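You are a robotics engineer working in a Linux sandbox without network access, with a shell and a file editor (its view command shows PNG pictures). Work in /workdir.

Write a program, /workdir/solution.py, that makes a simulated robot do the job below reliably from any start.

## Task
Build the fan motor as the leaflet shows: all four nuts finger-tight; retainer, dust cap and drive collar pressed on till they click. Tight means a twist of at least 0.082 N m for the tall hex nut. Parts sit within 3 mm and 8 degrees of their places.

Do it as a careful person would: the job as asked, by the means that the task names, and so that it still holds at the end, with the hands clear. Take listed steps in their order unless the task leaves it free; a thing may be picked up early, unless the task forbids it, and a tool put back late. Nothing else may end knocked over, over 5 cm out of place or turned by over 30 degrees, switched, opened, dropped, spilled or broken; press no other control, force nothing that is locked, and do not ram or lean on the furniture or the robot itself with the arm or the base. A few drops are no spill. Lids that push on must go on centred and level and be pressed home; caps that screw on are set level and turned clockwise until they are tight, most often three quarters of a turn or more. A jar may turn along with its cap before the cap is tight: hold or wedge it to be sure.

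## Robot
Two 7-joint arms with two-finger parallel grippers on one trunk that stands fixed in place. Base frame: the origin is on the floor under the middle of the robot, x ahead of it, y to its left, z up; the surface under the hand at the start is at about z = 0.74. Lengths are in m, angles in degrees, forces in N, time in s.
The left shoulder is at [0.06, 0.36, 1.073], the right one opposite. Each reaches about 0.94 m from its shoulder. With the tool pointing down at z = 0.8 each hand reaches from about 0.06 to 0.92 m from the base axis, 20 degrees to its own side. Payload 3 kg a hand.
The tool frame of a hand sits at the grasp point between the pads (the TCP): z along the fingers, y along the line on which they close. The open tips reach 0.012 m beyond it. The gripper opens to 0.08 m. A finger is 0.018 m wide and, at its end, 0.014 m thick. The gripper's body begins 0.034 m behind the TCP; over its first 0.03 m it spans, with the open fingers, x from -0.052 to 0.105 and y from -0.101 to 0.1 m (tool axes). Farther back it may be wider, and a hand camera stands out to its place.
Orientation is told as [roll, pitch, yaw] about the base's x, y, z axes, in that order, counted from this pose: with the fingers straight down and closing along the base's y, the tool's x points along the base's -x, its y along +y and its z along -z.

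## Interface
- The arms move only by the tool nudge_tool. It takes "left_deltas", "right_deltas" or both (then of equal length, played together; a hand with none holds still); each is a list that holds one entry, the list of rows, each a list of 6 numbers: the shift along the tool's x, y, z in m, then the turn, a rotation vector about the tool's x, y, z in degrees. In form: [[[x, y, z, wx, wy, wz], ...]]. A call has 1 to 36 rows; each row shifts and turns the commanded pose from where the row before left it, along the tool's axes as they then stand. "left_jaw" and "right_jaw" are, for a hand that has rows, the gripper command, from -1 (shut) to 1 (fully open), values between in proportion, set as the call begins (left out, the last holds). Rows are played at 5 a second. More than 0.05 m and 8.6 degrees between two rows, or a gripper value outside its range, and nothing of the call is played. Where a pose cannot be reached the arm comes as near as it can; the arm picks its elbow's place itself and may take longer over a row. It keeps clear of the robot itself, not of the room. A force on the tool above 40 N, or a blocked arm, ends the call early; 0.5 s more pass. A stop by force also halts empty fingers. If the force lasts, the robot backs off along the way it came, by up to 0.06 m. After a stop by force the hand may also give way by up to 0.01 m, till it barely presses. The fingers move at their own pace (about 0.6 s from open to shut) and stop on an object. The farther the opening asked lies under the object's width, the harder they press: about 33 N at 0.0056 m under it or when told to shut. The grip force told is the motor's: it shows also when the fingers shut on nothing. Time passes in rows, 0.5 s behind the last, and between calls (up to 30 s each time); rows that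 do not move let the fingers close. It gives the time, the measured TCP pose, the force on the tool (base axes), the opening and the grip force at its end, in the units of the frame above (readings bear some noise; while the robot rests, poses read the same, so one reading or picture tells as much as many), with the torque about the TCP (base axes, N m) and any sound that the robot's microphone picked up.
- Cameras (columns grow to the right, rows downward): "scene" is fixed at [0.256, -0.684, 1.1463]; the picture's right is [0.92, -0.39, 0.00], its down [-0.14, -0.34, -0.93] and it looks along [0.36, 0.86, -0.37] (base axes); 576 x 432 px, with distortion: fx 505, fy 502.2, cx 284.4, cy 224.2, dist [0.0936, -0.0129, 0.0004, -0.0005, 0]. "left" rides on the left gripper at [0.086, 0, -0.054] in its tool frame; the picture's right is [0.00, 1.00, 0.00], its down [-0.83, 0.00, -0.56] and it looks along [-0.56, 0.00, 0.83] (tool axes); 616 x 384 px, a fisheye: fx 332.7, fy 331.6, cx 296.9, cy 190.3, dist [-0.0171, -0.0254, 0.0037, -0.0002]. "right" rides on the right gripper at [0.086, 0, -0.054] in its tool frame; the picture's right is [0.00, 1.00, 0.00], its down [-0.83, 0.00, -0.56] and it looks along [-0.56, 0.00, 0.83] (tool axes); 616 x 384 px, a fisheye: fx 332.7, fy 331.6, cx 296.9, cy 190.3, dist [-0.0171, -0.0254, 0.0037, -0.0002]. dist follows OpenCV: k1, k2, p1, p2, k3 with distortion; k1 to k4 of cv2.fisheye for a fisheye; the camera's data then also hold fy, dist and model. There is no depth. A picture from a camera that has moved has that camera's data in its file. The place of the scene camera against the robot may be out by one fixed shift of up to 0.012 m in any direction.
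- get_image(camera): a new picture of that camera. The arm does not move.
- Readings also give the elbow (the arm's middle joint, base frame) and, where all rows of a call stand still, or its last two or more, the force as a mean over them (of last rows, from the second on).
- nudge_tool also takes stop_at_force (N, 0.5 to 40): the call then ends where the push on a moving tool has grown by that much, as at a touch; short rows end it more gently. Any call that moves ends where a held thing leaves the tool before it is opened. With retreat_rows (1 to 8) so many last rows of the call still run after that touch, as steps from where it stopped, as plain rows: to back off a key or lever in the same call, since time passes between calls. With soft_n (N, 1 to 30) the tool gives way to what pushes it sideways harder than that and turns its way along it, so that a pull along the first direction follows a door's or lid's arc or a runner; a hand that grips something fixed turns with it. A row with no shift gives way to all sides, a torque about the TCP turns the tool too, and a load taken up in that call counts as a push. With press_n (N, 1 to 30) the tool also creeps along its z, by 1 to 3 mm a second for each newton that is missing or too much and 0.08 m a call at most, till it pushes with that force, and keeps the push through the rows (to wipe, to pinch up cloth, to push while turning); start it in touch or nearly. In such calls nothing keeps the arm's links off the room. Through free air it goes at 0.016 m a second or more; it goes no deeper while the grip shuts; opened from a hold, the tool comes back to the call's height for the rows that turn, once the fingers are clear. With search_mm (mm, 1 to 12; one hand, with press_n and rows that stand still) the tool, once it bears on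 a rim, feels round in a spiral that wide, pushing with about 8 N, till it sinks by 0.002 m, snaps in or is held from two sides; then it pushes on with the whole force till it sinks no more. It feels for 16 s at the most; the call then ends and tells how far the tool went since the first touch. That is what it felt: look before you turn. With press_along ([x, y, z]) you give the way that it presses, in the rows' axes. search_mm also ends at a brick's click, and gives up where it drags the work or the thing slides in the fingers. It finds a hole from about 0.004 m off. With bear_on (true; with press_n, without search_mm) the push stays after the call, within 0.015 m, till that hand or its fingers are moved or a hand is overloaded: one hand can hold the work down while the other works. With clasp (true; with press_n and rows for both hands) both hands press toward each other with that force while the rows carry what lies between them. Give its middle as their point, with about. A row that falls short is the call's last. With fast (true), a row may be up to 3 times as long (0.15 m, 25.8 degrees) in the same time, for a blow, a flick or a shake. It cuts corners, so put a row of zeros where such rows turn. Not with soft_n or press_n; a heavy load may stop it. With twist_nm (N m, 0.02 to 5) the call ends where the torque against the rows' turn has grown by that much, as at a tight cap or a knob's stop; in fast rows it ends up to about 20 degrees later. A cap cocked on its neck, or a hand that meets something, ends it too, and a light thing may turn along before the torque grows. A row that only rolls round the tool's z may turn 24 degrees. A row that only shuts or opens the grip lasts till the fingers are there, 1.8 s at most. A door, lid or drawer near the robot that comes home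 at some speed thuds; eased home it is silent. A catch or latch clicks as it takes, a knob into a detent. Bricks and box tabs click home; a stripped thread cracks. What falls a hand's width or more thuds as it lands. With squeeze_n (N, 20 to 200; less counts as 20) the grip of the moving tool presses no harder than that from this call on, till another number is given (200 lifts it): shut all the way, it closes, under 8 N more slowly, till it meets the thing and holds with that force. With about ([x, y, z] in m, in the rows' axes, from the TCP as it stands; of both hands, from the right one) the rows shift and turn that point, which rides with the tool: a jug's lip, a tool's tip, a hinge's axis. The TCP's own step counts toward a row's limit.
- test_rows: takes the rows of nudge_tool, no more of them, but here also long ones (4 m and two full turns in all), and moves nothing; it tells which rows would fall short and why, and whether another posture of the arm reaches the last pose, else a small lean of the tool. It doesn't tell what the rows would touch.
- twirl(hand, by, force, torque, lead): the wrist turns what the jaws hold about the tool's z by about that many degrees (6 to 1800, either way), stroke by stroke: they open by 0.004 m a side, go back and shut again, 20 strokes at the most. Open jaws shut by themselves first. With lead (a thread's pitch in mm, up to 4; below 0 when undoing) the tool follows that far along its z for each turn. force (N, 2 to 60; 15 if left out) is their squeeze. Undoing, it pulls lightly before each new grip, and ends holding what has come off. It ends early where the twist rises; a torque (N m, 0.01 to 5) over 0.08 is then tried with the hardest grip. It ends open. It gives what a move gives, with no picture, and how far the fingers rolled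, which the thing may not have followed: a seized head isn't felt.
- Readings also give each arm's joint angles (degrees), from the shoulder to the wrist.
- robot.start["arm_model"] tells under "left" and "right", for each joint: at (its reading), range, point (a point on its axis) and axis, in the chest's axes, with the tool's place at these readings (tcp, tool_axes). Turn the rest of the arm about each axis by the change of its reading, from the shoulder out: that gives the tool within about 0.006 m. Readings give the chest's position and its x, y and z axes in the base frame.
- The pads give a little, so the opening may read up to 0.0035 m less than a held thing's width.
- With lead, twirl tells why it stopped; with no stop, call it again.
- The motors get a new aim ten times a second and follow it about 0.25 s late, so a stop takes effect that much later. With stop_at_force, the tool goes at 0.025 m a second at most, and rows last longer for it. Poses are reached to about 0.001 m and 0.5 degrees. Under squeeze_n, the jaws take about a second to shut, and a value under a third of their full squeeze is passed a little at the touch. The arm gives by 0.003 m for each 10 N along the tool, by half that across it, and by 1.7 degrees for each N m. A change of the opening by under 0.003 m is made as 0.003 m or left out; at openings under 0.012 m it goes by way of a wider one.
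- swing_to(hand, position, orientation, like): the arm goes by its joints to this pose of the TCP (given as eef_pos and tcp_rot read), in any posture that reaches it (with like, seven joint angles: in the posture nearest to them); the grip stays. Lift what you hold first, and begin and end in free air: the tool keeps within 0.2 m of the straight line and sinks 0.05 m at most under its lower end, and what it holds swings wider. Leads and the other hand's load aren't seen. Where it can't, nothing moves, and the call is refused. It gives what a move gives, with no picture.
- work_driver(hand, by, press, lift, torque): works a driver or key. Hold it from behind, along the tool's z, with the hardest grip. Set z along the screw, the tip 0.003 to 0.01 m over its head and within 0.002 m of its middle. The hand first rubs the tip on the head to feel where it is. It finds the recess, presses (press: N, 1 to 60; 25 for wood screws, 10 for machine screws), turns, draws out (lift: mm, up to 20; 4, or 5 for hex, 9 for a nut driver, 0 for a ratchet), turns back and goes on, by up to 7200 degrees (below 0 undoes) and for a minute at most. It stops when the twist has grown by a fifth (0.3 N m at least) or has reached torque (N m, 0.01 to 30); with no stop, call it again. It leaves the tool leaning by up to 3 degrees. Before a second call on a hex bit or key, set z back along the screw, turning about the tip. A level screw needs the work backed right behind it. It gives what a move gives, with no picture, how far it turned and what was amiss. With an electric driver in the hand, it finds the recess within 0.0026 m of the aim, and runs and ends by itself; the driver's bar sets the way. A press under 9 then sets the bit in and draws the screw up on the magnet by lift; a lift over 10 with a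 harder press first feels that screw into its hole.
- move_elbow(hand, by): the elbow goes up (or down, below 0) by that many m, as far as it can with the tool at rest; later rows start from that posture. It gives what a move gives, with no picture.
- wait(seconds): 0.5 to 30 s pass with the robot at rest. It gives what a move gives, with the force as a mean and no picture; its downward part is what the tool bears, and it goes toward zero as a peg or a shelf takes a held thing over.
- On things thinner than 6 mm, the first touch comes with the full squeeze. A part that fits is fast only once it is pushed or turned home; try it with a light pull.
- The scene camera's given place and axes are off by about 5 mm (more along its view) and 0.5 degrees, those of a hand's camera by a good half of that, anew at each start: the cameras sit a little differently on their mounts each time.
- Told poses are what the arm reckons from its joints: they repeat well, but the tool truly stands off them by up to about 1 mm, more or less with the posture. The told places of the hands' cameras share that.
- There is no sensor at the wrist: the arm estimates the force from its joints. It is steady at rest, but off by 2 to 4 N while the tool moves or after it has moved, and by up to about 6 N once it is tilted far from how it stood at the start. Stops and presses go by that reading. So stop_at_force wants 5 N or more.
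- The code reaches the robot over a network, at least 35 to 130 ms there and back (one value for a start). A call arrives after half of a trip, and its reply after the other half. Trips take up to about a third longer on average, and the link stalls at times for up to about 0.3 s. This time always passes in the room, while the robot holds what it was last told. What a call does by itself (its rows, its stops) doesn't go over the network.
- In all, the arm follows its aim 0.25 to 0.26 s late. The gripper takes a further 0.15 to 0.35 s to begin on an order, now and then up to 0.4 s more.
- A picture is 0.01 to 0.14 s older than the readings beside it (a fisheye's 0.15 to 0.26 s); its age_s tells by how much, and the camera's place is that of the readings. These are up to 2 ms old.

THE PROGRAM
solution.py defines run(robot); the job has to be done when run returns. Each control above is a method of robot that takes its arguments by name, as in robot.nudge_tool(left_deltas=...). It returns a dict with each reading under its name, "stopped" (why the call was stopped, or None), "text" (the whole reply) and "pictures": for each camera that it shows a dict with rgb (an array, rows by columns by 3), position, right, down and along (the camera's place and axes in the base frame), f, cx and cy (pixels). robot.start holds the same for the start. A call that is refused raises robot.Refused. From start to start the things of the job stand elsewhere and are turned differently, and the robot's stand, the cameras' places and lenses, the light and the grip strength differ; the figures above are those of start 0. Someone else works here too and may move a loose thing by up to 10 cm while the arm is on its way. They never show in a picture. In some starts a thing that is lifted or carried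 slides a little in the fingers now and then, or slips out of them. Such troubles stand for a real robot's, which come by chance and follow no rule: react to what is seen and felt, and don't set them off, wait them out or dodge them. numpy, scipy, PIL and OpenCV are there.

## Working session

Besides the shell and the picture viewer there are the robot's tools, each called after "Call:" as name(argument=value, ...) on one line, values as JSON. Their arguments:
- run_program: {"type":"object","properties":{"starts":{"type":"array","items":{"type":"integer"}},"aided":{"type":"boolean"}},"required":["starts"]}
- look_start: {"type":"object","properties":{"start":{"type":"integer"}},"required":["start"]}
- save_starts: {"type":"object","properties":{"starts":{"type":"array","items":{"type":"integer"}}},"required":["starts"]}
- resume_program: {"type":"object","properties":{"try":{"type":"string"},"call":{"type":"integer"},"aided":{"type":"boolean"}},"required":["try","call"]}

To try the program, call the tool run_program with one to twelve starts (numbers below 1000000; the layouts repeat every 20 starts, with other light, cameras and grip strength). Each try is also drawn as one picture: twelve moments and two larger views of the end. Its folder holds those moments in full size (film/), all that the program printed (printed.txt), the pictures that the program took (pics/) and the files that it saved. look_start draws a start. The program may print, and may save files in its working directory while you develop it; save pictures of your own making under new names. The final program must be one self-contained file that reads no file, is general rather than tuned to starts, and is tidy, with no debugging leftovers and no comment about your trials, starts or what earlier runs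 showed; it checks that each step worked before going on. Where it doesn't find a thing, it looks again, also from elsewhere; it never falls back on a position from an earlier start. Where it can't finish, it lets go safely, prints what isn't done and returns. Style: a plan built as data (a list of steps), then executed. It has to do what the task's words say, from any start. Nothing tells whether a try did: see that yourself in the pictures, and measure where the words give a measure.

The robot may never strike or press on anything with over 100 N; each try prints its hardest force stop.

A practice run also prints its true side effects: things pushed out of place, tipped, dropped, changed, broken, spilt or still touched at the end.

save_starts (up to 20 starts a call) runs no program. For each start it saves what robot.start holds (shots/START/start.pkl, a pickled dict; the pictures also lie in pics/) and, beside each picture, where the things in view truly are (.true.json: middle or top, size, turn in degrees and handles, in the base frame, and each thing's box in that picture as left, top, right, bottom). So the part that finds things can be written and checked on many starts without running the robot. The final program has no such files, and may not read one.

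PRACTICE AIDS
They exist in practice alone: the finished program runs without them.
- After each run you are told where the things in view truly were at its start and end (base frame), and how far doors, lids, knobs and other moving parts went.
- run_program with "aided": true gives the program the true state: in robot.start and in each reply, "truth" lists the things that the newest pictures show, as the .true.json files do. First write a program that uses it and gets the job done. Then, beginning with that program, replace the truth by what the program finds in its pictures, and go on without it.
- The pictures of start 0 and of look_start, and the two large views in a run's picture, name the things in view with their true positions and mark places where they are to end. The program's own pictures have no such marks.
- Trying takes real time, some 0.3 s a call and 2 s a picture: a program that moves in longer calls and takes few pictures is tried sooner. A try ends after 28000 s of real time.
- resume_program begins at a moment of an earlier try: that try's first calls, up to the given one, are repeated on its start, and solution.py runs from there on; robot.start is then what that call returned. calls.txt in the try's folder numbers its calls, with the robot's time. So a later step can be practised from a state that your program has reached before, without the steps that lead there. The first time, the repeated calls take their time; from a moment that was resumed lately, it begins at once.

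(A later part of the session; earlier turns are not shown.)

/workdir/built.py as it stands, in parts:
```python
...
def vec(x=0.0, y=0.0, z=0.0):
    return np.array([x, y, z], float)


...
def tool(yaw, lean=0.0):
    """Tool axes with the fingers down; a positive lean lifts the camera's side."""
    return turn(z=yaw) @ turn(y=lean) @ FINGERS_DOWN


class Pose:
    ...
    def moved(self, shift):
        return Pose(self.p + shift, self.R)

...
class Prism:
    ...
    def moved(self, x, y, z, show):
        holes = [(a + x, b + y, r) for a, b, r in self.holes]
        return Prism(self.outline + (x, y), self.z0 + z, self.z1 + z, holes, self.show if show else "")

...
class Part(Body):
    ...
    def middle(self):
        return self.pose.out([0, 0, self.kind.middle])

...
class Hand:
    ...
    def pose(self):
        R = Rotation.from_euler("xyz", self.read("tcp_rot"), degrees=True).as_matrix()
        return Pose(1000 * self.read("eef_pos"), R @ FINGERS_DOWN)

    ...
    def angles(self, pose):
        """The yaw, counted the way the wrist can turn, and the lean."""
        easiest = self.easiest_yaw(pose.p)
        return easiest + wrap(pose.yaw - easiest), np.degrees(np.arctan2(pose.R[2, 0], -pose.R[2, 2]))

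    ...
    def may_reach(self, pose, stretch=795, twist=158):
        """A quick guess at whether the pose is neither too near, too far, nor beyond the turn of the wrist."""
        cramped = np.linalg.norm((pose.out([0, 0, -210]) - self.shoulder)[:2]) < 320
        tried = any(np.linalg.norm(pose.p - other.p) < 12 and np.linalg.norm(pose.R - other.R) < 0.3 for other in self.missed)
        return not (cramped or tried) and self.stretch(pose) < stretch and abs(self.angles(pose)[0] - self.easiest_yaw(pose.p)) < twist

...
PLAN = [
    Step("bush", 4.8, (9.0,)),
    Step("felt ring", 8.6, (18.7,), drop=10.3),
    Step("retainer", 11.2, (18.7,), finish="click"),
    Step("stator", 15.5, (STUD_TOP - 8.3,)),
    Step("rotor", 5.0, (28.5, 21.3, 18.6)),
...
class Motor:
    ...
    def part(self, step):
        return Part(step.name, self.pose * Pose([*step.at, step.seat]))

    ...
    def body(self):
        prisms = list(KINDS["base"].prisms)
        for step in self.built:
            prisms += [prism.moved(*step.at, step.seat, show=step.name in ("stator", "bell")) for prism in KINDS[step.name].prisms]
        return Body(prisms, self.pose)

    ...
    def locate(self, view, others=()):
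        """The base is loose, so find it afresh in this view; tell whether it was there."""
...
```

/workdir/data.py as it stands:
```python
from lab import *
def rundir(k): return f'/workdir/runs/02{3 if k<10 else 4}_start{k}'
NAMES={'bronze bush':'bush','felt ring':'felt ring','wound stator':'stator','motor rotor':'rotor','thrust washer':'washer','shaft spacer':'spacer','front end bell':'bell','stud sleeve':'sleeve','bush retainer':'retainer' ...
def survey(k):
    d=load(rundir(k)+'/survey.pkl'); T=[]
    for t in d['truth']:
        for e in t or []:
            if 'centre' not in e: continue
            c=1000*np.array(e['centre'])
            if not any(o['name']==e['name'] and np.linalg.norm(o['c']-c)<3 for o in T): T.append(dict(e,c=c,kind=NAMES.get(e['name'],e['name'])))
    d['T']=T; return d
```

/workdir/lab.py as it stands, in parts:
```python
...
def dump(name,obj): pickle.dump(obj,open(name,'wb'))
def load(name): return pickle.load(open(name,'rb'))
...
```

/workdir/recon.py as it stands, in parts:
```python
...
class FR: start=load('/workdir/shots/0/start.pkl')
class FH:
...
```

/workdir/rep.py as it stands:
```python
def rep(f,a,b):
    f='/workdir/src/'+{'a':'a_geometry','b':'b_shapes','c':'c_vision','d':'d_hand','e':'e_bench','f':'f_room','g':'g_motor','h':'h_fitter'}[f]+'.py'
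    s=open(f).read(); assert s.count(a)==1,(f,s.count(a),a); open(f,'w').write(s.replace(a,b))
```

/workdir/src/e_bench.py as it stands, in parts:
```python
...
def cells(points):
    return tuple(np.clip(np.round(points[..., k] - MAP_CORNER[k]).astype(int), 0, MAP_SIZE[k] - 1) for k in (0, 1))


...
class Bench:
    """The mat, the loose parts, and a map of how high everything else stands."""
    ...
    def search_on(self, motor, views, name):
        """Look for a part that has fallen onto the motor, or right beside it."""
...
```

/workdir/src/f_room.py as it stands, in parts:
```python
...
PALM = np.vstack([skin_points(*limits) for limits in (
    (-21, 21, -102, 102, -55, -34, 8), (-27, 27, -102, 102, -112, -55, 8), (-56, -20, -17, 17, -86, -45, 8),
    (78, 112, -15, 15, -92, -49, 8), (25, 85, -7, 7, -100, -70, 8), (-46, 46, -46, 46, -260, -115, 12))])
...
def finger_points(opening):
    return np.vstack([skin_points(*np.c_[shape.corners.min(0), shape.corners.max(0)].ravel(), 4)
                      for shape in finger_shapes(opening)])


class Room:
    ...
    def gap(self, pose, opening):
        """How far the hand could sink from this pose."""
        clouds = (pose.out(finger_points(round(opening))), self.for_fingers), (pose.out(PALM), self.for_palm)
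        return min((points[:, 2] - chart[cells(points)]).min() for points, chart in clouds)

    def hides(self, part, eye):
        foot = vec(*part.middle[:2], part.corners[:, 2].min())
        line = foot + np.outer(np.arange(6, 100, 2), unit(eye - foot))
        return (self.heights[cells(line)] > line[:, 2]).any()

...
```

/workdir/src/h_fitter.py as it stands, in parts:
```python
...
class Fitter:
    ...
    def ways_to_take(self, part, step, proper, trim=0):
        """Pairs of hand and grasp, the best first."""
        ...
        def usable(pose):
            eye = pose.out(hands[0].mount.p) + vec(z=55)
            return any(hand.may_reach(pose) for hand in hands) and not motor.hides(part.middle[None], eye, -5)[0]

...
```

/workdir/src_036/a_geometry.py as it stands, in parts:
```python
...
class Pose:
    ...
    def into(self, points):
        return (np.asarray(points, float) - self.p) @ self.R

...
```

```bash
cd /workdir && cat src/g_motor.py src/b_shapes.py src/d_hand.py
```

```text
# ---------------------------------------------------------------- the leaflet, and the motor as far as it is built

@dataclass
class Step:
    """One part to put on. Heights are those of the part's foot above the foot of the base."""
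    name: str
    seat: float           # where it ends
    gates: tuple = ()     # where it enters a hole or goes over a stud
    at: tuple = (0, 0)
    on_shaft: bool = False
    drop: float = 0.0     # where it is let go to slide home, if the hand can't follow it all the way
    finish: str = ""      # "click" or "screw"


PLAN = [
    Step("bush", 4.8, (9.0,)),
    Step("felt ring", 8.6, (18.7,), drop=10.3),
    Step("retainer", 11.2, (18.7,), finish="click"),
    Step("stator", 15.5, (STUD_TOP - 8.3,)),
    Step("rotor", 5.0, (28.5, 21.3, 18.6)),
    Step("washer", 42.1, on_shaft=True, drop=69),
    Step("spacer", 45.8, on_shaft=True, drop=63),
    *[Step("sleeve", 41.6, (STUD_TOP,), at, drop=59) for at in STUDS],
    Step("bell", 60.7, (STUD_TOP,), on_shaft=True, drop=67),
    *[Step("nut", 65.15, (STUD_TOP,), at, finish="screw") for at in STUDS],
    Step("bush", 65.7, (69.5,), on_shaft=True),
    Step("felt ring", 69.4, (79.5,), on_shaft=True, drop=71.3),
    Step("cap", 72.2, on_shaft=True, finish="click"),
    Step("collar", 83.6, on_shaft=True, finish="click"),
]
SHAFT_TOP = 5.0 + SHAFT_LENGTH


class Motor:
    def __init__(self, pose):
        self.pose, self.floor, self.built = pose, pose.p[2], []
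        self.stand = pose  # where it stood when the hands' postures were settled; it creeps a little from there

    def has(self, name):
        return any(step.name == name for step in self.built)

    @property
    def wanted(self):
        """How many parts of each name are still to go on."""
        return Counter(step.name for step in PLAN[len(self.built):])

    def part(self, step):
        return Part(step.name, self.pose * Pose([*step.at, step.seat]))

    @property
    def body(self):
        prisms = list(KINDS["base"].prisms)
        for step in self.built:
            prisms += [prism.moved(*step.at, step.seat, show=step.name in ("stator", "bell")) for prism in KINDS[step.name].prisms]
        return Body(prisms, self.pose)

    @property
    def top(self):
        return SHAFT_TOP if self.has("rotor") else STUD_TOP

    def locate(self, view, others=()):
        """The base is loose, so find it afresh in this view; tell whether it was there."""
        for reach in (0, 12):
            body = self.body
            sweep([view], body, grid(reach, 1), others)
            guess = Pose([*body.pose.p[:2], self.floor], turn(z=body.pose.yaw))
            share = fit([view], body, (5, 5, 0.02, 0.02, 0.02, 2), others, reaches=(6, 4, 3, 2, 1.5), guess=guess)
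            log('motor', round(share, 2), body.pose.p, round(body.pose.yaw, 2))  #DBG
            if share > 0.45:
                self.pose = Pose(body.pose.p, turn(z=wrap(body.pose.yaw)))
                return True
        return False

    def search(self, view, others=()):
        """Find the motor after it has been moved; tell whether it was found."""
        last = self.pose
        tries = [Body(self.body.prisms, Pose(self.pose.p, turn(z=self.pose.yaw + spin))) for spin in range(-90, 90, 5)]
        scores = [max(sweep([view], body, grid(reach, step), others) for reach, step in ((110, 2.5), (3, 0.6))) for body in tries]
        self.pose = tries[np.argmax(scores)].pose
        found = self.locate(view, others)
        self.pose = self.stand = self.pose if found else last
        return found

    def find_shaft(self, view, others=()):
        """Where the top of the shaft is, in the motor's axes: it leans until the bell holds it. None if it isn't seen."""
        end = Body([tube(3.95, -14, 0, show="ts")], self.pose * Pose([0, 0, SHAFT_TOP]))
        sweep([view], end, grid(3 if self.has("bell") else 9, 0.4), others)
        x, y, _ = self.pose.into(end.pose.p)
        end.pose = self.pose * Pose([x, y, SHAFT_TOP], turn(*np.degrees([-y, x]) / SHAFT_LENGTH))
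        share = fit([view], end, (1, 1, 0.03, 0.5, 0.5, 0.01), others)
        log('shaft', round(share, 2), self.pose.into(end.pose.p)); show('shaft', view, [end], others, 50)  #DBG
        return self.pose.into(end.pose.p) if share > 0.35 else None

    def find_part(self, view, step):
        """The step's part on the motor, at whatever height it has come to rest; None if it isn't there."""
        part, others = self.part(step), [self.body]
        if step.name == "rotor":
            return None if self.find_shaft(view) is None else part
        found, yaws = [], (0, 15, 30, 45) if step.name == "nut" else (0,)
        for highest, yaw in product((1.5, max(step.drop, *step.gates, step.seat + 3) - step.seat), yaws):
            trial = Part(step.name, Pose(part.pose.p, turn(z=yaw) @ part.pose.R))
            sweep([view], trial, np.outer(np.arange(-1, highest, 0.25), UP), others)
            found.append((fit([view], trial, (0.3, 0.3, 3, 0.5, 0.5, 10 if step.name == "nut" else 0.5), others), trial))
        share, part = max(found, key=lambda pair: pair[0])
        log('find', step.name, [round(float(s), 2) for s, _ in found], self.pose.into(part.pose.p), round(part.pose.yaw, 1)); show('find', view, [part], others)  #DBG
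        return part if share > (0.64 if step.name == "felt ring" else 0.5) else None  # a cocked ring half fits
# ---------------------------------------------------------------- the parts of the motor, and the hand

STUD_PITCH, STUD_TOP, SHAFT_LENGTH = 23.2, 75.6, 106.1
STUDS = [(x * STUD_PITCH, y * STUD_PITCH) for x, y in ((1, 1), (-1, -1), (1, -1), (-1, 1))]
TIP = 12.0  # how far the fingertips reach beyond the TCP


@dataclass
class Kind:
    prisms: list        # its shape, with z up from its foot
    colour: tuple       # as View.colours tells it
    width: float        # between the fingers
    middle: float       # the height of the middle of its bulk
    tips: float         # the height of the fingertips when it is held for fitting
    period: float = 0   # the turn after which it looks the same; 0 if it is round
    lying: float = 0    # its tilt when it has fallen over; 0 if it is too flat for that


def seat(floor):
    """The ring that holds a bush and its felt ring, on a plate whose top is at floor."""
    return [tube(14.9, floor, floor + 6.4, 12.3, show="b"), tube(12.3, floor, floor + 3.4, 7.3, show="")]


METAL, BLACK = (0.31, 0.15, 0.35), (0.29, 0.13, -0.8)
KINDS = {
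    "base": Kind([slab(29.2, 58.3, 6.4, 0, 4.7, [(0, 47.1, 3.05), (0, -47.1, 3.05)], "th"), *seat(4.7),
                  *[tube(5.8, 4.7, 23.2, at=at, show="ts") for at in STUDS],
                  *[tube(2.5, 23.2, STUD_TOP, at=at, show="") for at in STUDS]], METAL, 58.4, 3, 1, 180),
    "stator": Kind([slab(29.15, 29.15, 6.2, 8.3, 25.8, [(*at, 2.7) for at in STUDS]),
                    tube(26, 25.8, 33.5, 17.5, show=""), tube(26, 0, 8.3, 17.5, show="")], BLACK, 58.3, 25, 14, 90),
    "bell": Kind([slab(29.2, 29.2, 6.2, 0, 4.9, [(*at, 2.75) for at in STUDS], "tbh"), *seat(4.9)], METAL, 58.4, 3, 0.5, 90),
    "rotor": Kind([tube(16.3, 20.5, 35.7), tube(4.0, 0, 20.5, show="s"), tube(3.95, 35.7, SHAFT_LENGTH, show="ts")],
                  METAL, 8, 28, 85, lying=100),
    "retainer": Kind([tube(14.85, 0.3, 9.6, 5.05)], METAL, 29.7, 5, 4),
    "cap": Kind([tube(14.85, 0.5, 9.6, 4.7)], (-0.25, 0.7, -0.1), 29.7, 5, 4),
    "felt ring": Kind([tube(11.55, 0.5, 8.6, 7.3)], (0.33, 0.04, 0.55), 23.2, 4.5, 3),
    "washer": Kind([tube(9.4, 0.3, 3.4, 4.7)], (1.02, 0.02, -0.15), 18.8, 2, -1),
    "collar": Kind([tube(10.05, 0.4, 9.7, 4.1)], (0.86, -0.5, 0.05), 19.9, 5, 3),
    "bush": Kind([tube(7.0, 0.4, 13.5, 4.1)], (0.56, -0.38, -0.1), 14, 7, 8.3, lying=90),
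    "spacer": Kind([tube(7.1, 0.4, 13.1, 4.1)], (0.31, 0.11, 0.5), 14, 6.7, 5, lying=90),
    "sleeve": Kind([tube(5.9, 0.4, 18.5, 2.75)], BLACK, 11.8, 9.4, 9, lying=90),
    "nut": Kind([Prism(circle(7.05, 6), 0, 12.0, [(0, 0, 2.55)])], METAL, 12.2, 6, 5, 60, lying=90),
}


class Part(Body):
    def __init__(self, name, pose):
        super().__init__(KINDS[name].prisms, pose)
        self.name, self.kind = name, KINDS[name]
        self.score = 1.0  # how well it fitted the pictures

    @property
    def middle(self):
        return self.pose.out([0, 0, self.kind.middle])

    @property
    def radius(self):
        return float(np.linalg.norm(self.prisms[0].outline, axis=1).max())

    def resting(self, spot, floor):
        """Its pose, turned as it is, with its middle over this spot and its lowest point on this floor."""
        return self.pose.moved([*(spot[:2] - self.middle[:2]), floor - min(self.corners[:, 2].min(), self.pose.p[2])])


def finger_shapes(opening):
    """The two fingers in tool axes."""
    gap = opening / 2
    return [shape for side in (-1, 1) for shape in (box(-9, 9, side * gap, side * (gap + 14.5), -10, TIP),
                                                    box(-10.5, 10.5, side * (gap + 4), side * (gap + 27), -36, -10))]
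# ---------------------------------------------------------------- one arm with its gripper and camera

class Trouble(Exception):
    """The job can't go on."""


class Dropped(Trouble):
    """The part that a hand held is gone from its fingers."""

    def __init__(self, part):
        super().__init__(f"the {part.name} slipped from the fingers")
        self.part = part


class Hand:
    MAX_ROWS = 36
    STILL = [[0.0] * 6]

    def __init__(self, robot, name):
        self.robot, self.name, self.reply = robot, name, robot.start
        self.side = 1 if name == "left" else -1
        self.shoulder = 1000 * np.array(robot.start["chest position"]) + vec(60, 360 * self.side)
        self.home = Pose(self.shoulder + vec(400, 140 * self.side, -70), tool(0))
        self.aim, self.missed = self.pose, []  # where it was last sent, and the grasps that it failed to get to
        self.load, self.width = None, 0.0  # the part that it holds, with its pose in tool axes, and its width
        self.origin = None  # the hand's pose and the part's, where that was taken
        self.steady = self.clicked = False  # whether the load has kept its place, and whether a click was heard
        picture = robot.start["pictures"][name]
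        axes = Rotation.from_matrix(np.c_[picture["right"], picture["down"], picture["along"]]).as_matrix()
        self.told_mount = self.pose.inverse() * Pose(1000 * np.array(picture["position"]), axes)
        self.mount, self.mat_colour = self.told_mount, None  # its camera's true place, and how that sees the mat

    def read(self, what):
        return np.array(self.reply[f"{self.name}_{what}"], float)

    @property
    def pose(self):
        R = Rotation.from_euler("xyz", self.read("tcp_rot"), degrees=True).as_matrix()
        return Pose(1000 * self.read("eef_pos"), R @ FINGERS_DOWN)

    @property
    def opening(self):
        return 1000 * float(self.read("opening"))

    @property
    def force(self):
        return self.read("contact_force")

    @property
    def slack(self):
        return self.read("finger_force") < 0.4

    @property
    def twisted(self):
        """Whether the upper arm has wound itself up against the shoulder, which spoils the reach."""
        return abs(self.read("joint angles")[2]) > 55

    @property
    def carried(self):
        """The load, where it is now."""
        return Part(self.load.name, self.pose * self.load.pose)

    @property
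    def carrying(self):
        return [self.carried] if self.load else []

    def easiest_yaw(self, point):
        """The yaw at which the wrist is in the middle of its range."""
        return heading(point - self.shoulder) - 45 * self.side

    def angles(self, pose):
        """The yaw, counted the way the wrist can turn, and the lean."""
        easiest = self.easiest_yaw(pose.p)
        return easiest + wrap(pose.yaw - easiest), np.degrees(np.arctan2(pose.R[2, 0], -pose.R[2, 2]))

    def stretch(self, pose):
        return np.linalg.norm(pose.out([0, 0, -210]) - self.shoulder)

    def may_reach(self, pose, stretch=795, twist=158):
        """A quick guess at whether the pose is neither too near, too far, nor beyond the turn of the wrist."""
        cramped = np.linalg.norm((pose.out([0, 0, -210]) - self.shoulder)[:2]) < 320
        tried = any(np.linalg.norm(pose.p - other.p) < 12 and np.linalg.norm(pose.R - other.R) < 0.3 for other in self.missed)
        return not (cramped or tried) and self.stretch(pose) < stretch and abs(self.angles(pose)[0] - self.easiest_yaw(pose.p)) < twist

    def between(self, start, goal, share):
        yaw, lean = (1 - share) * np.array(self.angles(start)) + share * np.array(self.angles(goal))
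        return Pose(start.p + share * (goal.p - start.p), tool(yaw, lean))

    def reaches(self, pose):
        """Whether the arm can come to this pose from where it is."""
        above = pose.moved(vec(z=110))
        path = [self.aim, *(self.between(self.aim, above, share) for share in np.linspace(0, 1, 9)[1:]), pose]
        rows = [row for start, goal in zip(path, path[1:]) for row in self.rows(start, goal, 1000, 90)]
        return "every row is in reach" in self.robot.test_rows(**{f"{self.name}_deltas": [rows]})["text"]

    @staticmethod
    def rows(start, goal, pace, swing=8):
        """Even steps from start to goal, as nudge_tool takes them."""
        shift, spin = goal.p - start.p, rotvec(start.R.T @ goal.R)
        count = int(max(1, np.ceil(np.linalg.norm(shift) / pace), np.ceil(np.linalg.norm(spin) / swing)))
        return [[*map(float, shift @ start.R @ turn(*spin * k / count) / count / 1000), *map(float, spin / count)]
                for k in range(count)]

    def play(self, rows, opening=None, **options):
        """Play rows till they end or something stops them; tell whether they ended."""
        if opening is not None:
            options[f"{self.name}_jaw"] = float(np.clip(opening / 40 - 1, -1, 1))
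        for first in range(0, len(rows), self.MAX_ROWS):
            self.reply = self.robot.nudge_tool(**{f"{self.name}_deltas": [rows[first:first + self.MAX_ROWS]]}, **options)
            self.clicked |= "snap" in str(self.reply.get("heard"))
            if self.load and (self.opening < self.width - 7 or "left the tool" in str(self.reply["stopped"]) and self.slack):
                self.lose_load()
            if self.reply["stopped"]:
                return False
        return True

    def lose_load(self):
        part, self.load, self.aim = self.carried, None, self.pose
        log('DROPPED', part.name, self.pose.p, self.opening)  #DBG
        self.jaws(min(80, self.width + 7))
        raise Dropped(part)

    def go(self, *goals, pace=35.0, rest=0, **options):
        """Pass through the goals at pace mm a row, then stand still for `rest` rows."""
        rows = [row for start, goal in zip((self.aim, *goals), goals) for row in self.rows(start, goal, pace)]
        ended = self.play(rows + self.STILL * rest, **options)
        self.aim = goals[-1] if goals else self.aim
        if not ended or "out of reach" in self.reply["text"]:
            self.take_stock()
        if self.load and "left the tool" in str(self.reply["stopped"]):  # it is still there: a soft part gave way
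            return self.go(*goals[-1:], pace=pace, rest=rest, **{key: options[key] for key in options.keys() - {"opening"}})
        return ended

    def untwist(self):
        """Swing the elbow back into the upright plane through shoulder and hand, which has to be at home."""
        bearing = self.side * float(heading(self.home.p - self.shoulder))
        with suppress(self.robot.Refused):
            self.reply = self.robot.swing_to(hand=self.name, position=(self.home.p / 1000).tolist(), orientation=[0, 0, 0],
                                             like=[-bearing, -20, 0, 145, 0, 55, -bearing])
        self.take_stock()

    def take_stock(self):
        """Count the next move from where the tool is, rather than from where it was sent."""
        strayed = np.linalg.norm(rotvec(self.pose.R @ self.aim.R.T)) > 0.7
        self.aim = Pose(self.pose.p, self.pose.R if strayed else self.aim.R)

    def shift(self, offset, **options):
        return self.go(self.aim.moved(offset), **options)

    def roll(self, angle, wait=0, **options):
        """Turn about the tool's z, clockwise from above, after standing still for `wait` rows."""
        count = int(abs(angle) / 20.5) + 1
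        self.play(self.STILL * wait + [[0, 0, 0, 0, 0, float(angle) / count]] * count, **options)
        self.aim = Pose(self.aim.p, self.aim.R @ turn(z=angle))

    def settle(self, goal, tolerance=0.25, tries=3):
        """Come to a goal close by exactly. The joints stick, so each correction starts with a little hop."""
        aim = goal
        for _ in range(tries):
            self.go(aim.moved(vec(z=2.5)), aim, rest=2)
            miss, twist = goal.p - self.pose.p, wrap(goal.yaw - self.pose.yaw)
            if np.linalg.norm(miss[:2]) < tolerance and abs(miss[2]) < 0.9 and abs(twist) < 1.2 * tolerance:
                break
            aim = Pose(self.aim.p + 0.8 * miss, turn(z=0.8 * twist) @ self.aim.R)
        self.aim = Pose(goal.p, turn(z=goal.yaw - self.aim.yaw) @ self.aim.R)

    def jaws(self, opening):
        self.go(rest=5, opening=opening)

    def look(self):
        return View(self.robot.get_image(camera=self.name)["pictures"][self.name], self)
```

```bash
cd /workdir && grep -n "def pick" src/h_fitter.py && sed -n '/def pick(/,/def put_down/p' src/h_fitter.py; cat recon.py; grep -n "def hides" -A16 src/a_geometry.py
```

```text
266:    def pick(self, hand, part, grasp):
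    def pick(self, hand, part, grasp):
        """Take the part, if it is still where it was seen."""
        def followed():
            spin = rotvec(part.pose.R @ planned.pose.R.T)[2] * (part.kind.period > 0 or part.pose.tilt > 4)
            return Pose(part.middle + turn(z=spin) @ (grasp.pose.p - planned.middle), turn(z=spin) @ grasp.pose.R)

        planned, others = Part(part.name, part.pose), [self.motor.body]
        self.travel(hand, grasp.pose.moved(vec(z=55)), grasp.opening)
        views = [hand.look()]
        sweep(views, part, grid(8, 0.7), others)
        score = fit_loose(views, part, others)
        log('hover', round(score, 2), part.middle - planned.middle, rotvec(part.pose.R @ planned.pose.R.T)); show(part.name + ' hover', views[0], [part], others)  #DBG
        self.bench.stale = score < 0.45
        if self.bench.stale or np.linalg.norm(followed().p - grasp.pose.p) > 2.5 or abs(wrap(followed().yaw - grasp.pose.yaw)) > 5:
            return
        hand.go(followed().moved(vec(z=50)))
        arrived = hand.go(followed(), pace=5, stop_at_force=9) and np.linalg.norm(hand.pose.p - followed().p) < 4
        if arrived:
            hand.settle(followed(), tolerance=0.5, tries=2)
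            views.append(hand.look())
            score = fit_loose(views[1:], Part(part.name, part.pose), others)
            fit_loose(views if part.pose.tilt > 3 else views[1:], part, others)
            log('down', round(score, 2), part.middle - planned.middle, hand.pose.into(part.pose.p))  #DBG
        if not arrived or score < 0.3:
            self.bench.stale = True
            hand.missed.append(grasp.pose)
            hand.shift(vec(z=50), pace=10)
            return
        if np.linalg.norm((followed().p - hand.pose.p)[:2]) > 0.8:
            hand.settle(followed(), tolerance=0.5, tries=2)
        held = hand.pose.inverse() * part.pose
        hand.load, hand.width = Part(part.name, held.moved(vec(y=-held.out([0, 0, part.kind.middle])[1]))), grasp.width
        hand.origin = hand.pose, part
        self.bench.remove(part)
        hand.jaws(grasp.width - 1.7 if part.name == "felt ring" else 0)
        hand.shift(vec(z=40), pace=8, rest=3)
        self.check_load(hand, hand.look(), leeway=1.2)

    @staticmethod
    def check_load(hand, view, leeway=0.9):
        """Measure how the part lies in the fingers; tell whether it is still as it was, for it may slide down or swing."""
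        before, part, axes, pads = hand.carried, hand.carried, view.tcp.R, view.tcp.out([0, 0, 8])
        twist = 1 if part.kind.period else 0.01
        share = fit([view], part, (1, 1, 0.03, 0.3, 1, twist), axes=axes)
        slid = np.linalg.norm(part.pose.out(before.pose.into(pads)) - pads)
        hand.steady = share > 0.35 and slid < leeway
        log('load', part.name, round(share, 2), 'slid', round(slid, 2), view.tcp.into(part.pose.p), 'opening', round(hand.opening, 1), hand.read('finger_force'), hand.steady); show(part.name + ' load', view, [part])  #DBG
        for swing in range(-40, 41, 8):
            R = turn(*swing * axes[:, 1])
            other = Part(part.name, Pose(pads + R @ (before.pose.p - pads), R @ before.pose.R))
            sweep([view], other, np.outer(np.arange(0, -14, -0.4), UP))
            score = fit([view], other, (0.4, 0.5, 0.4, 0.3, 4, twist), axes=axes) - 0.15 - abs(swing) / 200
            if score > share and np.linalg.norm(view.project(other.corners) - view.project(before.corners), axis=1).max() > 5.5:
                share, part, hand.steady = score, other, False
                log('REFIND', round(share, 2), swing, ps(view.tcp.inverse() * part.pose)); show('refind', view, [part]); keep('slide', (view, before))  #DBG
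        if share > 0.3:
            hand.load = Part(part.name, view.tcp.inverse() * part.pose)
        elif hand.slack:
            hand.lose_load()
        return hand.steady

    def places_to_put(self, hand, step):
        """Poses at which the load can be let go on the mat, each with the part as it will rest; the handiest first."""
        load, mat, room = hand.load, self.bench.mat, self.room()
        (yaw_now, lean_now), leans = hand.angles(hand.aim), upright_leans(load)
        flat = lean_now if held_by_ends(load) else plumb_lean(load) - np.sign(plumb_lean(load) - lean_now) * load.kind.lying
        lean = leans[0] if leans else flat
        free = cv2.dilate(room.heights, disc(26)) < mat.p[2] + 1
        takers = self.fitters(step) if leans else [hand]

        def awkwardness(spot):
            own, *others = (max(0, np.linalg.norm((spot - one.shoulder)[:2]) - 660) for one in (hand, *takers))
            crowded = max(0, 130 - np.linalg.norm(spot - self.motor.pose.p)) + max(0, 30 - np.linalg.norm(spot - hand.origin[1].middle))
            return np.linalg.norm(spot - hand.aim.p) + 3 * (own + min(others, default=0) + crowded)

        for spot in sorted((spot for spot in mat.out(grid(400, 20)) if self.bench.inset(spot) > 45), key=awkwardness):
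            for yaw in (yaw_now, 0, 45, -45, 90, -90, 180, 135, -135):
                turned = Part(load.name, Pose(R=tool(yaw, lean)) * load.pose)
                rested = Part(load.name, Pose(R=turn(z=turned.pose.yaw))) if leans else turned
                part, pose = Part(load.name, rested.resting(spot, mat.p[2])), turned.resting(spot, mat.p[2]) * load.pose.inverse()
                if not free[cells(part.corners)].all() or self.bench.inset(part.corners).min() < 10 or not hand.may_reach(pose, 780, 150):
                    continue
                lift = max(0, -room.gap(pose, hand.width + 10))
                if lift < 3:
                    yield pose.moved(vec(z=lift)), part
                    if leans and leans[0] < 45:
                        break

    def put_down(self, hand, step):
"""rebuild views of a tidy run from its saved pictures"""
from lab import *
import lab
lab.log=lambda *a:None
lab.show=lambda *a,**k:None
lab.keep=lambda *a,**k:None
class FR: start=load('/workdir/shots/0/start.pkl')
class FH:
    def __init__(s,name):
        h=Hand(FR,name); s.name=name; s.told_mount=s.mount=h.told_mount; s.mat_colour=None; s.opening=20
def views(d):
    hands={n:FH(n) for n in('left','right')}; out={}
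    for f in sorted(glob.glob(f'/workdir/runs/{d}/pics/*.png'),key=lambda f:int(f.split('/')[-1].split('_')[0])):
        n,name=f.split('/')[-1][:-4].split('_'); n=int(n)
        if n==0 or name not in hands: continue
        j=json.load(open(f[:-3]+'json')); j['rgb']=np.ascontiguousarray(cv2.imread(f)[:,:,::-1]); h=hands[name]
        h.pose=Pose(1000*np.array(j['position']),Rotation.from_matrix(np.c_[j['right'],j['down'],j['along']]).as_matrix())*h.told_mount.inverse()
        out[n]=View(j,h)
        if h.mat_colour is None: h.mat_colour=out[n].greenest()
    return hands,out
def calibrated(d):
    hands,V=views(d); L=list(V.values()); sv=L[2:17]
    B=Bench(*find_mat(sv,748)); B.survey(sv,{'base':1,'bell':1},eyes=1); base=B.parts[0]
    for vs in(L[17:24],L[24:31]):
        hand=vs[0].hand; part=min(B.parts,key=lambda p:np.linalg.norm((p.pose.p-vs[0].tcp.p)[:2])); places=[]
        for v in vs:
            seen=Part(part.name,part.pose); sweep([v],seen,grid(16,1)); fit([v],seen,(8,8,8,.05,.05,3),reaches=(8,6,4,3,2)); places.append(seen.pose.p)
        eq=np.vstack([np.c_[np.eye(3),-v.tcp.R] for v in vs]); place,shift=np.linalg.lstsq(eq,np.concatenate(places),rcond=None)[0].reshape(2,3)
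        part.pose,hand.mount=Pose(place,turn(z=seen.pose.yaw)),hand.mount.moved(shift)
        s=fit(vs,part,(20,20,20,.2,.2,5),reaches=(8,6,4,3,2,1.5,1.5),mount=(3,3,3,.3,.3,.3)); print('calib',hand.name,part.name,round(s,2),part.pose.p)
    M=Motor(Pose(base.pose.p,turn(z=wrap(base.pose.yaw,180))))
    return hands,V,M,Bench(*find_mat(sv,base.pose.p[2]))
170:    def hides(self, points, eye, skin=0.15):
171-        points, eye = self.pose.into(points), self.pose.into(eye)
172-        hidden = np.zeros(len(points), bool)
173-        for prism in self.prisms:
174-            hidden |= prism.blocks(points, eye, skin)
175-        return hidden
176-
177-    def edges(self, eye):
178-        """The points and directions of the edges that the body doesn't hide itself."""
179-        rows = np.vstack([row for prism in self.prisms for row in prism.edges(self.pose.into(eye))])
180-        points = self.pose.out(rows[:, :3])
181-        seen = ~self.hides(points, eye)
182-        return points[seen], rows[seen, 3:] @ self.pose.R.T
```

```bash
cd /workdir && cat > t31.py <<'E'
from recon import *
import __main__; __main__.FH=FH
lab.log=lambda *a:print(*a)
hands,V,M,B=load('v/036_start73.pkl'); M.built=PLAN[:10]; M.floor=M.pose.p[2]=B.mat.p[2]=748.03
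vs=[V[n] for n in(1056,1062,1069)]; M.locate(vs[2]); B.fixed[:]=748
B.parts=[]; B.search_on(M.body,vs,'sleeve')
p=B.parts[0]
import pickle
pickle.dump((M.pose.p,M.pose.R,p.pose.p,p.pose.R),open('v/flange.pkl','wb'))
print(M.pose.p,M.pose.yaw,M.pose.into(p.pose.p),p.pose.tilt)
E
time python t31.py; sed -n '/def blocks/,/^$/p' src/a_geometry.py
```

```text
motor 0.83 [586.13 -52.89 748.03] 0.02
on motor sleeve [(0.8, [-19.0, -41.0, 14.0], 0), (0.78, [-19.0, -41.0, 14.0], 0), (np.float64(0.16), [21.0, 15.0, 66.0], 90), (0, [-23.0, 41.0, 11.0], 90)]
[586.13 -52.89 748.03] 0.020739745731489734 [-19.   -40.87   4.7 ] 0.0010455966848477644
    def blocks(self, points, eye, skin=0.15):
        """Which of the lines from points to eye run through the solid."""
        ray = eye - points
        ray[np.abs(ray) < 1e-9] = 1e-9
        a, b = (self.z0 + skin - points[:, 2]) / ray[:, 2], (self.z1 - skin - points[:, 2]) / ray[:, 2]
        rate = ray[:, :2] @ self.normals.T
        cross = (self.limits - skin - points[:, :2] @ self.normals.T) / np.where(rate == 0, 1e-9, rate)
        enter = np.maximum(np.maximum(np.minimum(a, b), 0), np.where(rate < 0, cross, -1).max(1))
        leave = np.minimum(np.minimum(np.maximum(a, b), 1), np.where(rate >= 0, cross, 2).min(1))
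        hit = leave > enter
        for x, y, r in self.holes:
            ends = [np.hypot(*(points[:, :2] + ray[:, :2] * t[:, None] - (x, y)).T) for t in (enter, leave)]
            hit &= np.maximum(*ends) > r + skin
        return hit

real	0m37.902s
user	0m37.196s
sys	0m0.530s
```

```bash
cd /workdir && cat > t32.py <<'E'
from recon import *
import pickle
lab.log=lambda *a:print(*a)
mp,mR,pp,pR=pickle.load(open('v/flange.pkl','rb'))
M=Motor(Pose(mp,mR)); M.built=PLAN[:10]; p=Part('sleeve',Pose(pp,pR))
B=Bench(Pose([560,0,748]),np.array([200,300])); B.fixed[:]=748; B.parts=[p]
F=Fitter(FR); F.bench=B; F.motor=M
room=F.room(p,0)
for yaw in(90,-90):
  for lean in range(-30,55,10):
    R=tool(yaw,lean); point=p.pose.out([0,0,13]); mid=Pose(point-R@(0,0,8),R)
    out=[]
    for sl in(-6,0,6):
        pose=mid.moved(sl*tool(yaw)[:,0])
        out.append([round(float((pts[:,2]-ch[cells(pts)]).min())) for pts,ch in((pose.out(finger_points(19)),room.for_fingers),(pose.out(PALM),room.for_palm))])
    eye=mid.out(F.hands[0].mount.p)+vec(z=55)
    print(yaw,lean,R[:,0].round(1),[h.may_reach(mid) for h in F.hands],M.body.hides(p.middle[None],eye,-5)[0],out)
E
time python t32.py
```

```text
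90 -30 [-0.  -0.9 -0.5] [np.False_, np.True_] False [[-59, -25], [-44, 4], [4, 6]]
90 -20 [-0.  -0.9 -0.3] [np.False_, np.True_] False [[-61, -34], [-45, -32], [5, -29]]
90 -10 [-0.  -1.  -0.2] [np.False_, np.True_] False [[-62, -40], [-46, -39], [7, -38]]
90 0 [-0. -1.  0.] [np.False_, np.True_] False [[-63, -56], [-47, -45], [8, -45]]
90 10 [-0.  -1.   0.2] [np.False_, np.True_] False [[-64, -61], [-49, -61], [-27, -55]]
90 20 [-0.  -0.9  0.3] [np.False_, np.True_] False [[-66, -66], [-52, -66], [-42, -66]]
90 30 [-0.  -0.9  0.5] [np.False_, np.True_] False [[-71, -73], [-57, -73], [-48, -73]]
90 40 [-0.  -0.8  0.6] [np.False_, np.True_] False [[-79, -80], [-73, -80], [-52, -80]]
90 50 [-0.  -0.6  0.8] [np.False_, np.True_] False [[-86, -87], [-81, -87], [-76, -87]]
-90 -30 [-0.   0.9 -0.5] [np.True_, np.False_] True [[-48, -73], [-57, -73], [-71, -73]]
-90 -20 [-0.   0.9 -0.3] [np.True_, np.False_] True [[-42, -66], [-52, -66], [-66, -66]]
-90 -10 [-0.   1.  -0.2] [np.True_, np.False_] True [[-27, -41], [-49, -61], [-64, -61]]
-90 0 [-0.  1.  0.] [np.True_, np.False_] True [[8, -21], [-47, -35], [-63, -56]]
-90 10 [-0.   1.   0.2] [np.True_, np.False_] True [[7, -18], [-46, -19], [-62, -20]]
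-90 20 [-0.   0.9  0.3] [np.True_, np.False_] True [[5, -18], [-45, -18], [-61, -19]]
-90 30 [-0.   0.9  0.5] [np.True_, np.False_] True [[4, -10], [-44, -10], [-59, -10]]
-90 40 [-0.   0.8  0.6] [np.True_, np.False_] True [[3, 4], [-43, 0], [-58, -5]]
-90 50 [-0.   0.6  0.8] [np.False_, np.False_] False [[3, 4], [-42, 4], [-57, 4]]
real	0m0.986s
user	0m0.679s
sys	0m0.104s
```

```bash
cd /workdir && cat > ed8.py <<'E'
from rep import rep
rep('f','''        if not usable(middle) or room.gap(middle, width) < -16:
            continue
        for slide, play in product(slides, (14, 7)):
            opening, start = min(80.0, width + play + 2 * (part.name == "nut")), middle.moved(slide * tool(yaw)[:, 0])
''','''        if not usable(middle):
            continue
        starts = [(slide, middle.moved(slide * tool(yaw)[:, 0])) for slide in slides]
        for (slide, start), play in product((pair for pair in starts if room.gap(pair[1], width) > -16), (14, 7)):
            opening = min(80.0, width + play + 2 * (part.name == "nut"))
''')
E
python ed8.py && cat >> t32.py <<'E'
import time
for trim,proper in product((0,2),(True,False)):
    t=time.time(); w=F.ways_to_take(p,PLAN[10],proper,trim); print(round(time.time()-t,1),trim,proper,len(w),[(h.name[0],np.round(h.angles(g.pose)).tolist(),round(float(g.cost),1),(g.pose.p-p.middle).round().tolist(),g.opening) for h,g in w[:3]])
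E
python t32.py | tail -4; cat t14.py
```

```text
0.1 0 True 0 []
0.8 0 False 7 [('r', [80.0, -25.0], 2.3, [-2.0, -9.0, 11.0], 25.8), ('r', [90.0, -25.0], 2.3, [0.0, -9.0, 11.0], 25.8), ('r', [80.0, -30.0], 3.8, [-2.0, -10.0, 11.0], 25.8)]
0.1 2 True 0 []
0.9 2 False 7 [('r', [80.0, -25.0], 2.3, [-2.0, -9.0, 11.0], 25.8), ('r', [90.0, -25.0], 2.3, [0.0, -9.0, 11.0], 25.8), ('r', [80.0, -30.0], 3.8, [-2.0, -10.0, 11.0], 25.8)]
"""offline: play through the fetch planning of a layout"""
from data import *
import lab
from multiprocessing import Pool
cv2.setNumThreads(1)
class FR: start=load('shots/0/start.pkl')
ALL=Counter(s.name for s in PLAN)+Counter(base=1)
def one(k):
    out=[]; t=time.time()
    lab.log=lambda *a:None
    d=load(f'v/s{k}.pkl'); B=Bench(*find_mat(d['views'],748)); B.survey(d['views'],ALL)
    base=next(p for p in B.parts if p.name=='base'); B.parts.remove(base)
    F=Fitter(FR); F.bench=B; F.motor=Motor(Pose(base.pose.p,turn(z=wrap(base.pose.yaw,180))))
    for h in F.hands:
        h.reaches=lambda pose,h=h: h.stretch(pose)<778 and h.stretch(pose.moved(vec(z=60)))<785
        h.go=lambda *g,h=h,**k: True
        h.shift=h.jaws=lambda *a,**k: True
    F.ease=lambda h:None
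    def travel(h,goal,opening=None): h.aim=goal
    F.travel=travel
    def pick(h,part,g):
        h.aim=g.pose; h.load=Part(part.name,g.pose.inverse()*part.pose); h.width=g.width; h.origin=g.pose,part; h.steady=True; B.remove(part); B.stale=False
        if not g.proper: out.append(f'{part.name}/{part.pose.tilt:.0f} {h.name[0]}{"" if g.uprights else "!"}')
    F.pick=pick
    F.photograph=lambda y:None; F.take_inventory=lambda v:None
    for step in PLAN:
        try: h=F.fetch(step); h.load=None; h.aim=Pose(F.motor.pose.out([0,0,137]),tool(0))
        except Trouble as e: out.append('FAIL '+str(e)+str([(p.middle.round(),round(p.pose.tilt)) for p in B.parts if p.name==step.name]))
        F.motor.built.append(step)
    return f'{k} {time.time()-t:.0f}s '+'; '.join(out)
if __name__=='__main__':
    with Pool(2) as P:
        for r in P.imap(one,[int(a) for a in sys.argv[1:]] or range(20)): print(r,flush=True)
```

```bash
cd /workdir && nproc && (time python t14.py 3 4 18 19 0 7 11 13) 2>&1 | tail -14
```

```text
2
3 77s stator/0 l; rotor/0 l; spacer/90 l; sleeve/0 l; sleeve/0 l; sleeve/0 r; sleeve/0 l; nut/0 l; nut/0 r; nut/0 r; nut/0 r; felt ring/0 l; collar/0 l
4 55s bush/0 l; spacer/0 l; sleeve/0 l; sleeve/0 r; nut/0 r; nut/90 r; collar/38 r
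18 47s spacer/0 l; sleeve/0 l; sleeve/90 l; nut/90 r
19 50s spacer/0 l; nut/0 l; nut/0 r; felt ring/39 l
0 48s sleeve/0 l; nut/0 l
7 54s 
11 46s nut/0 l; nut/90 l
13 44s 

real	3m45.984s
user	6m45.609s
sys	0m1.837s
```

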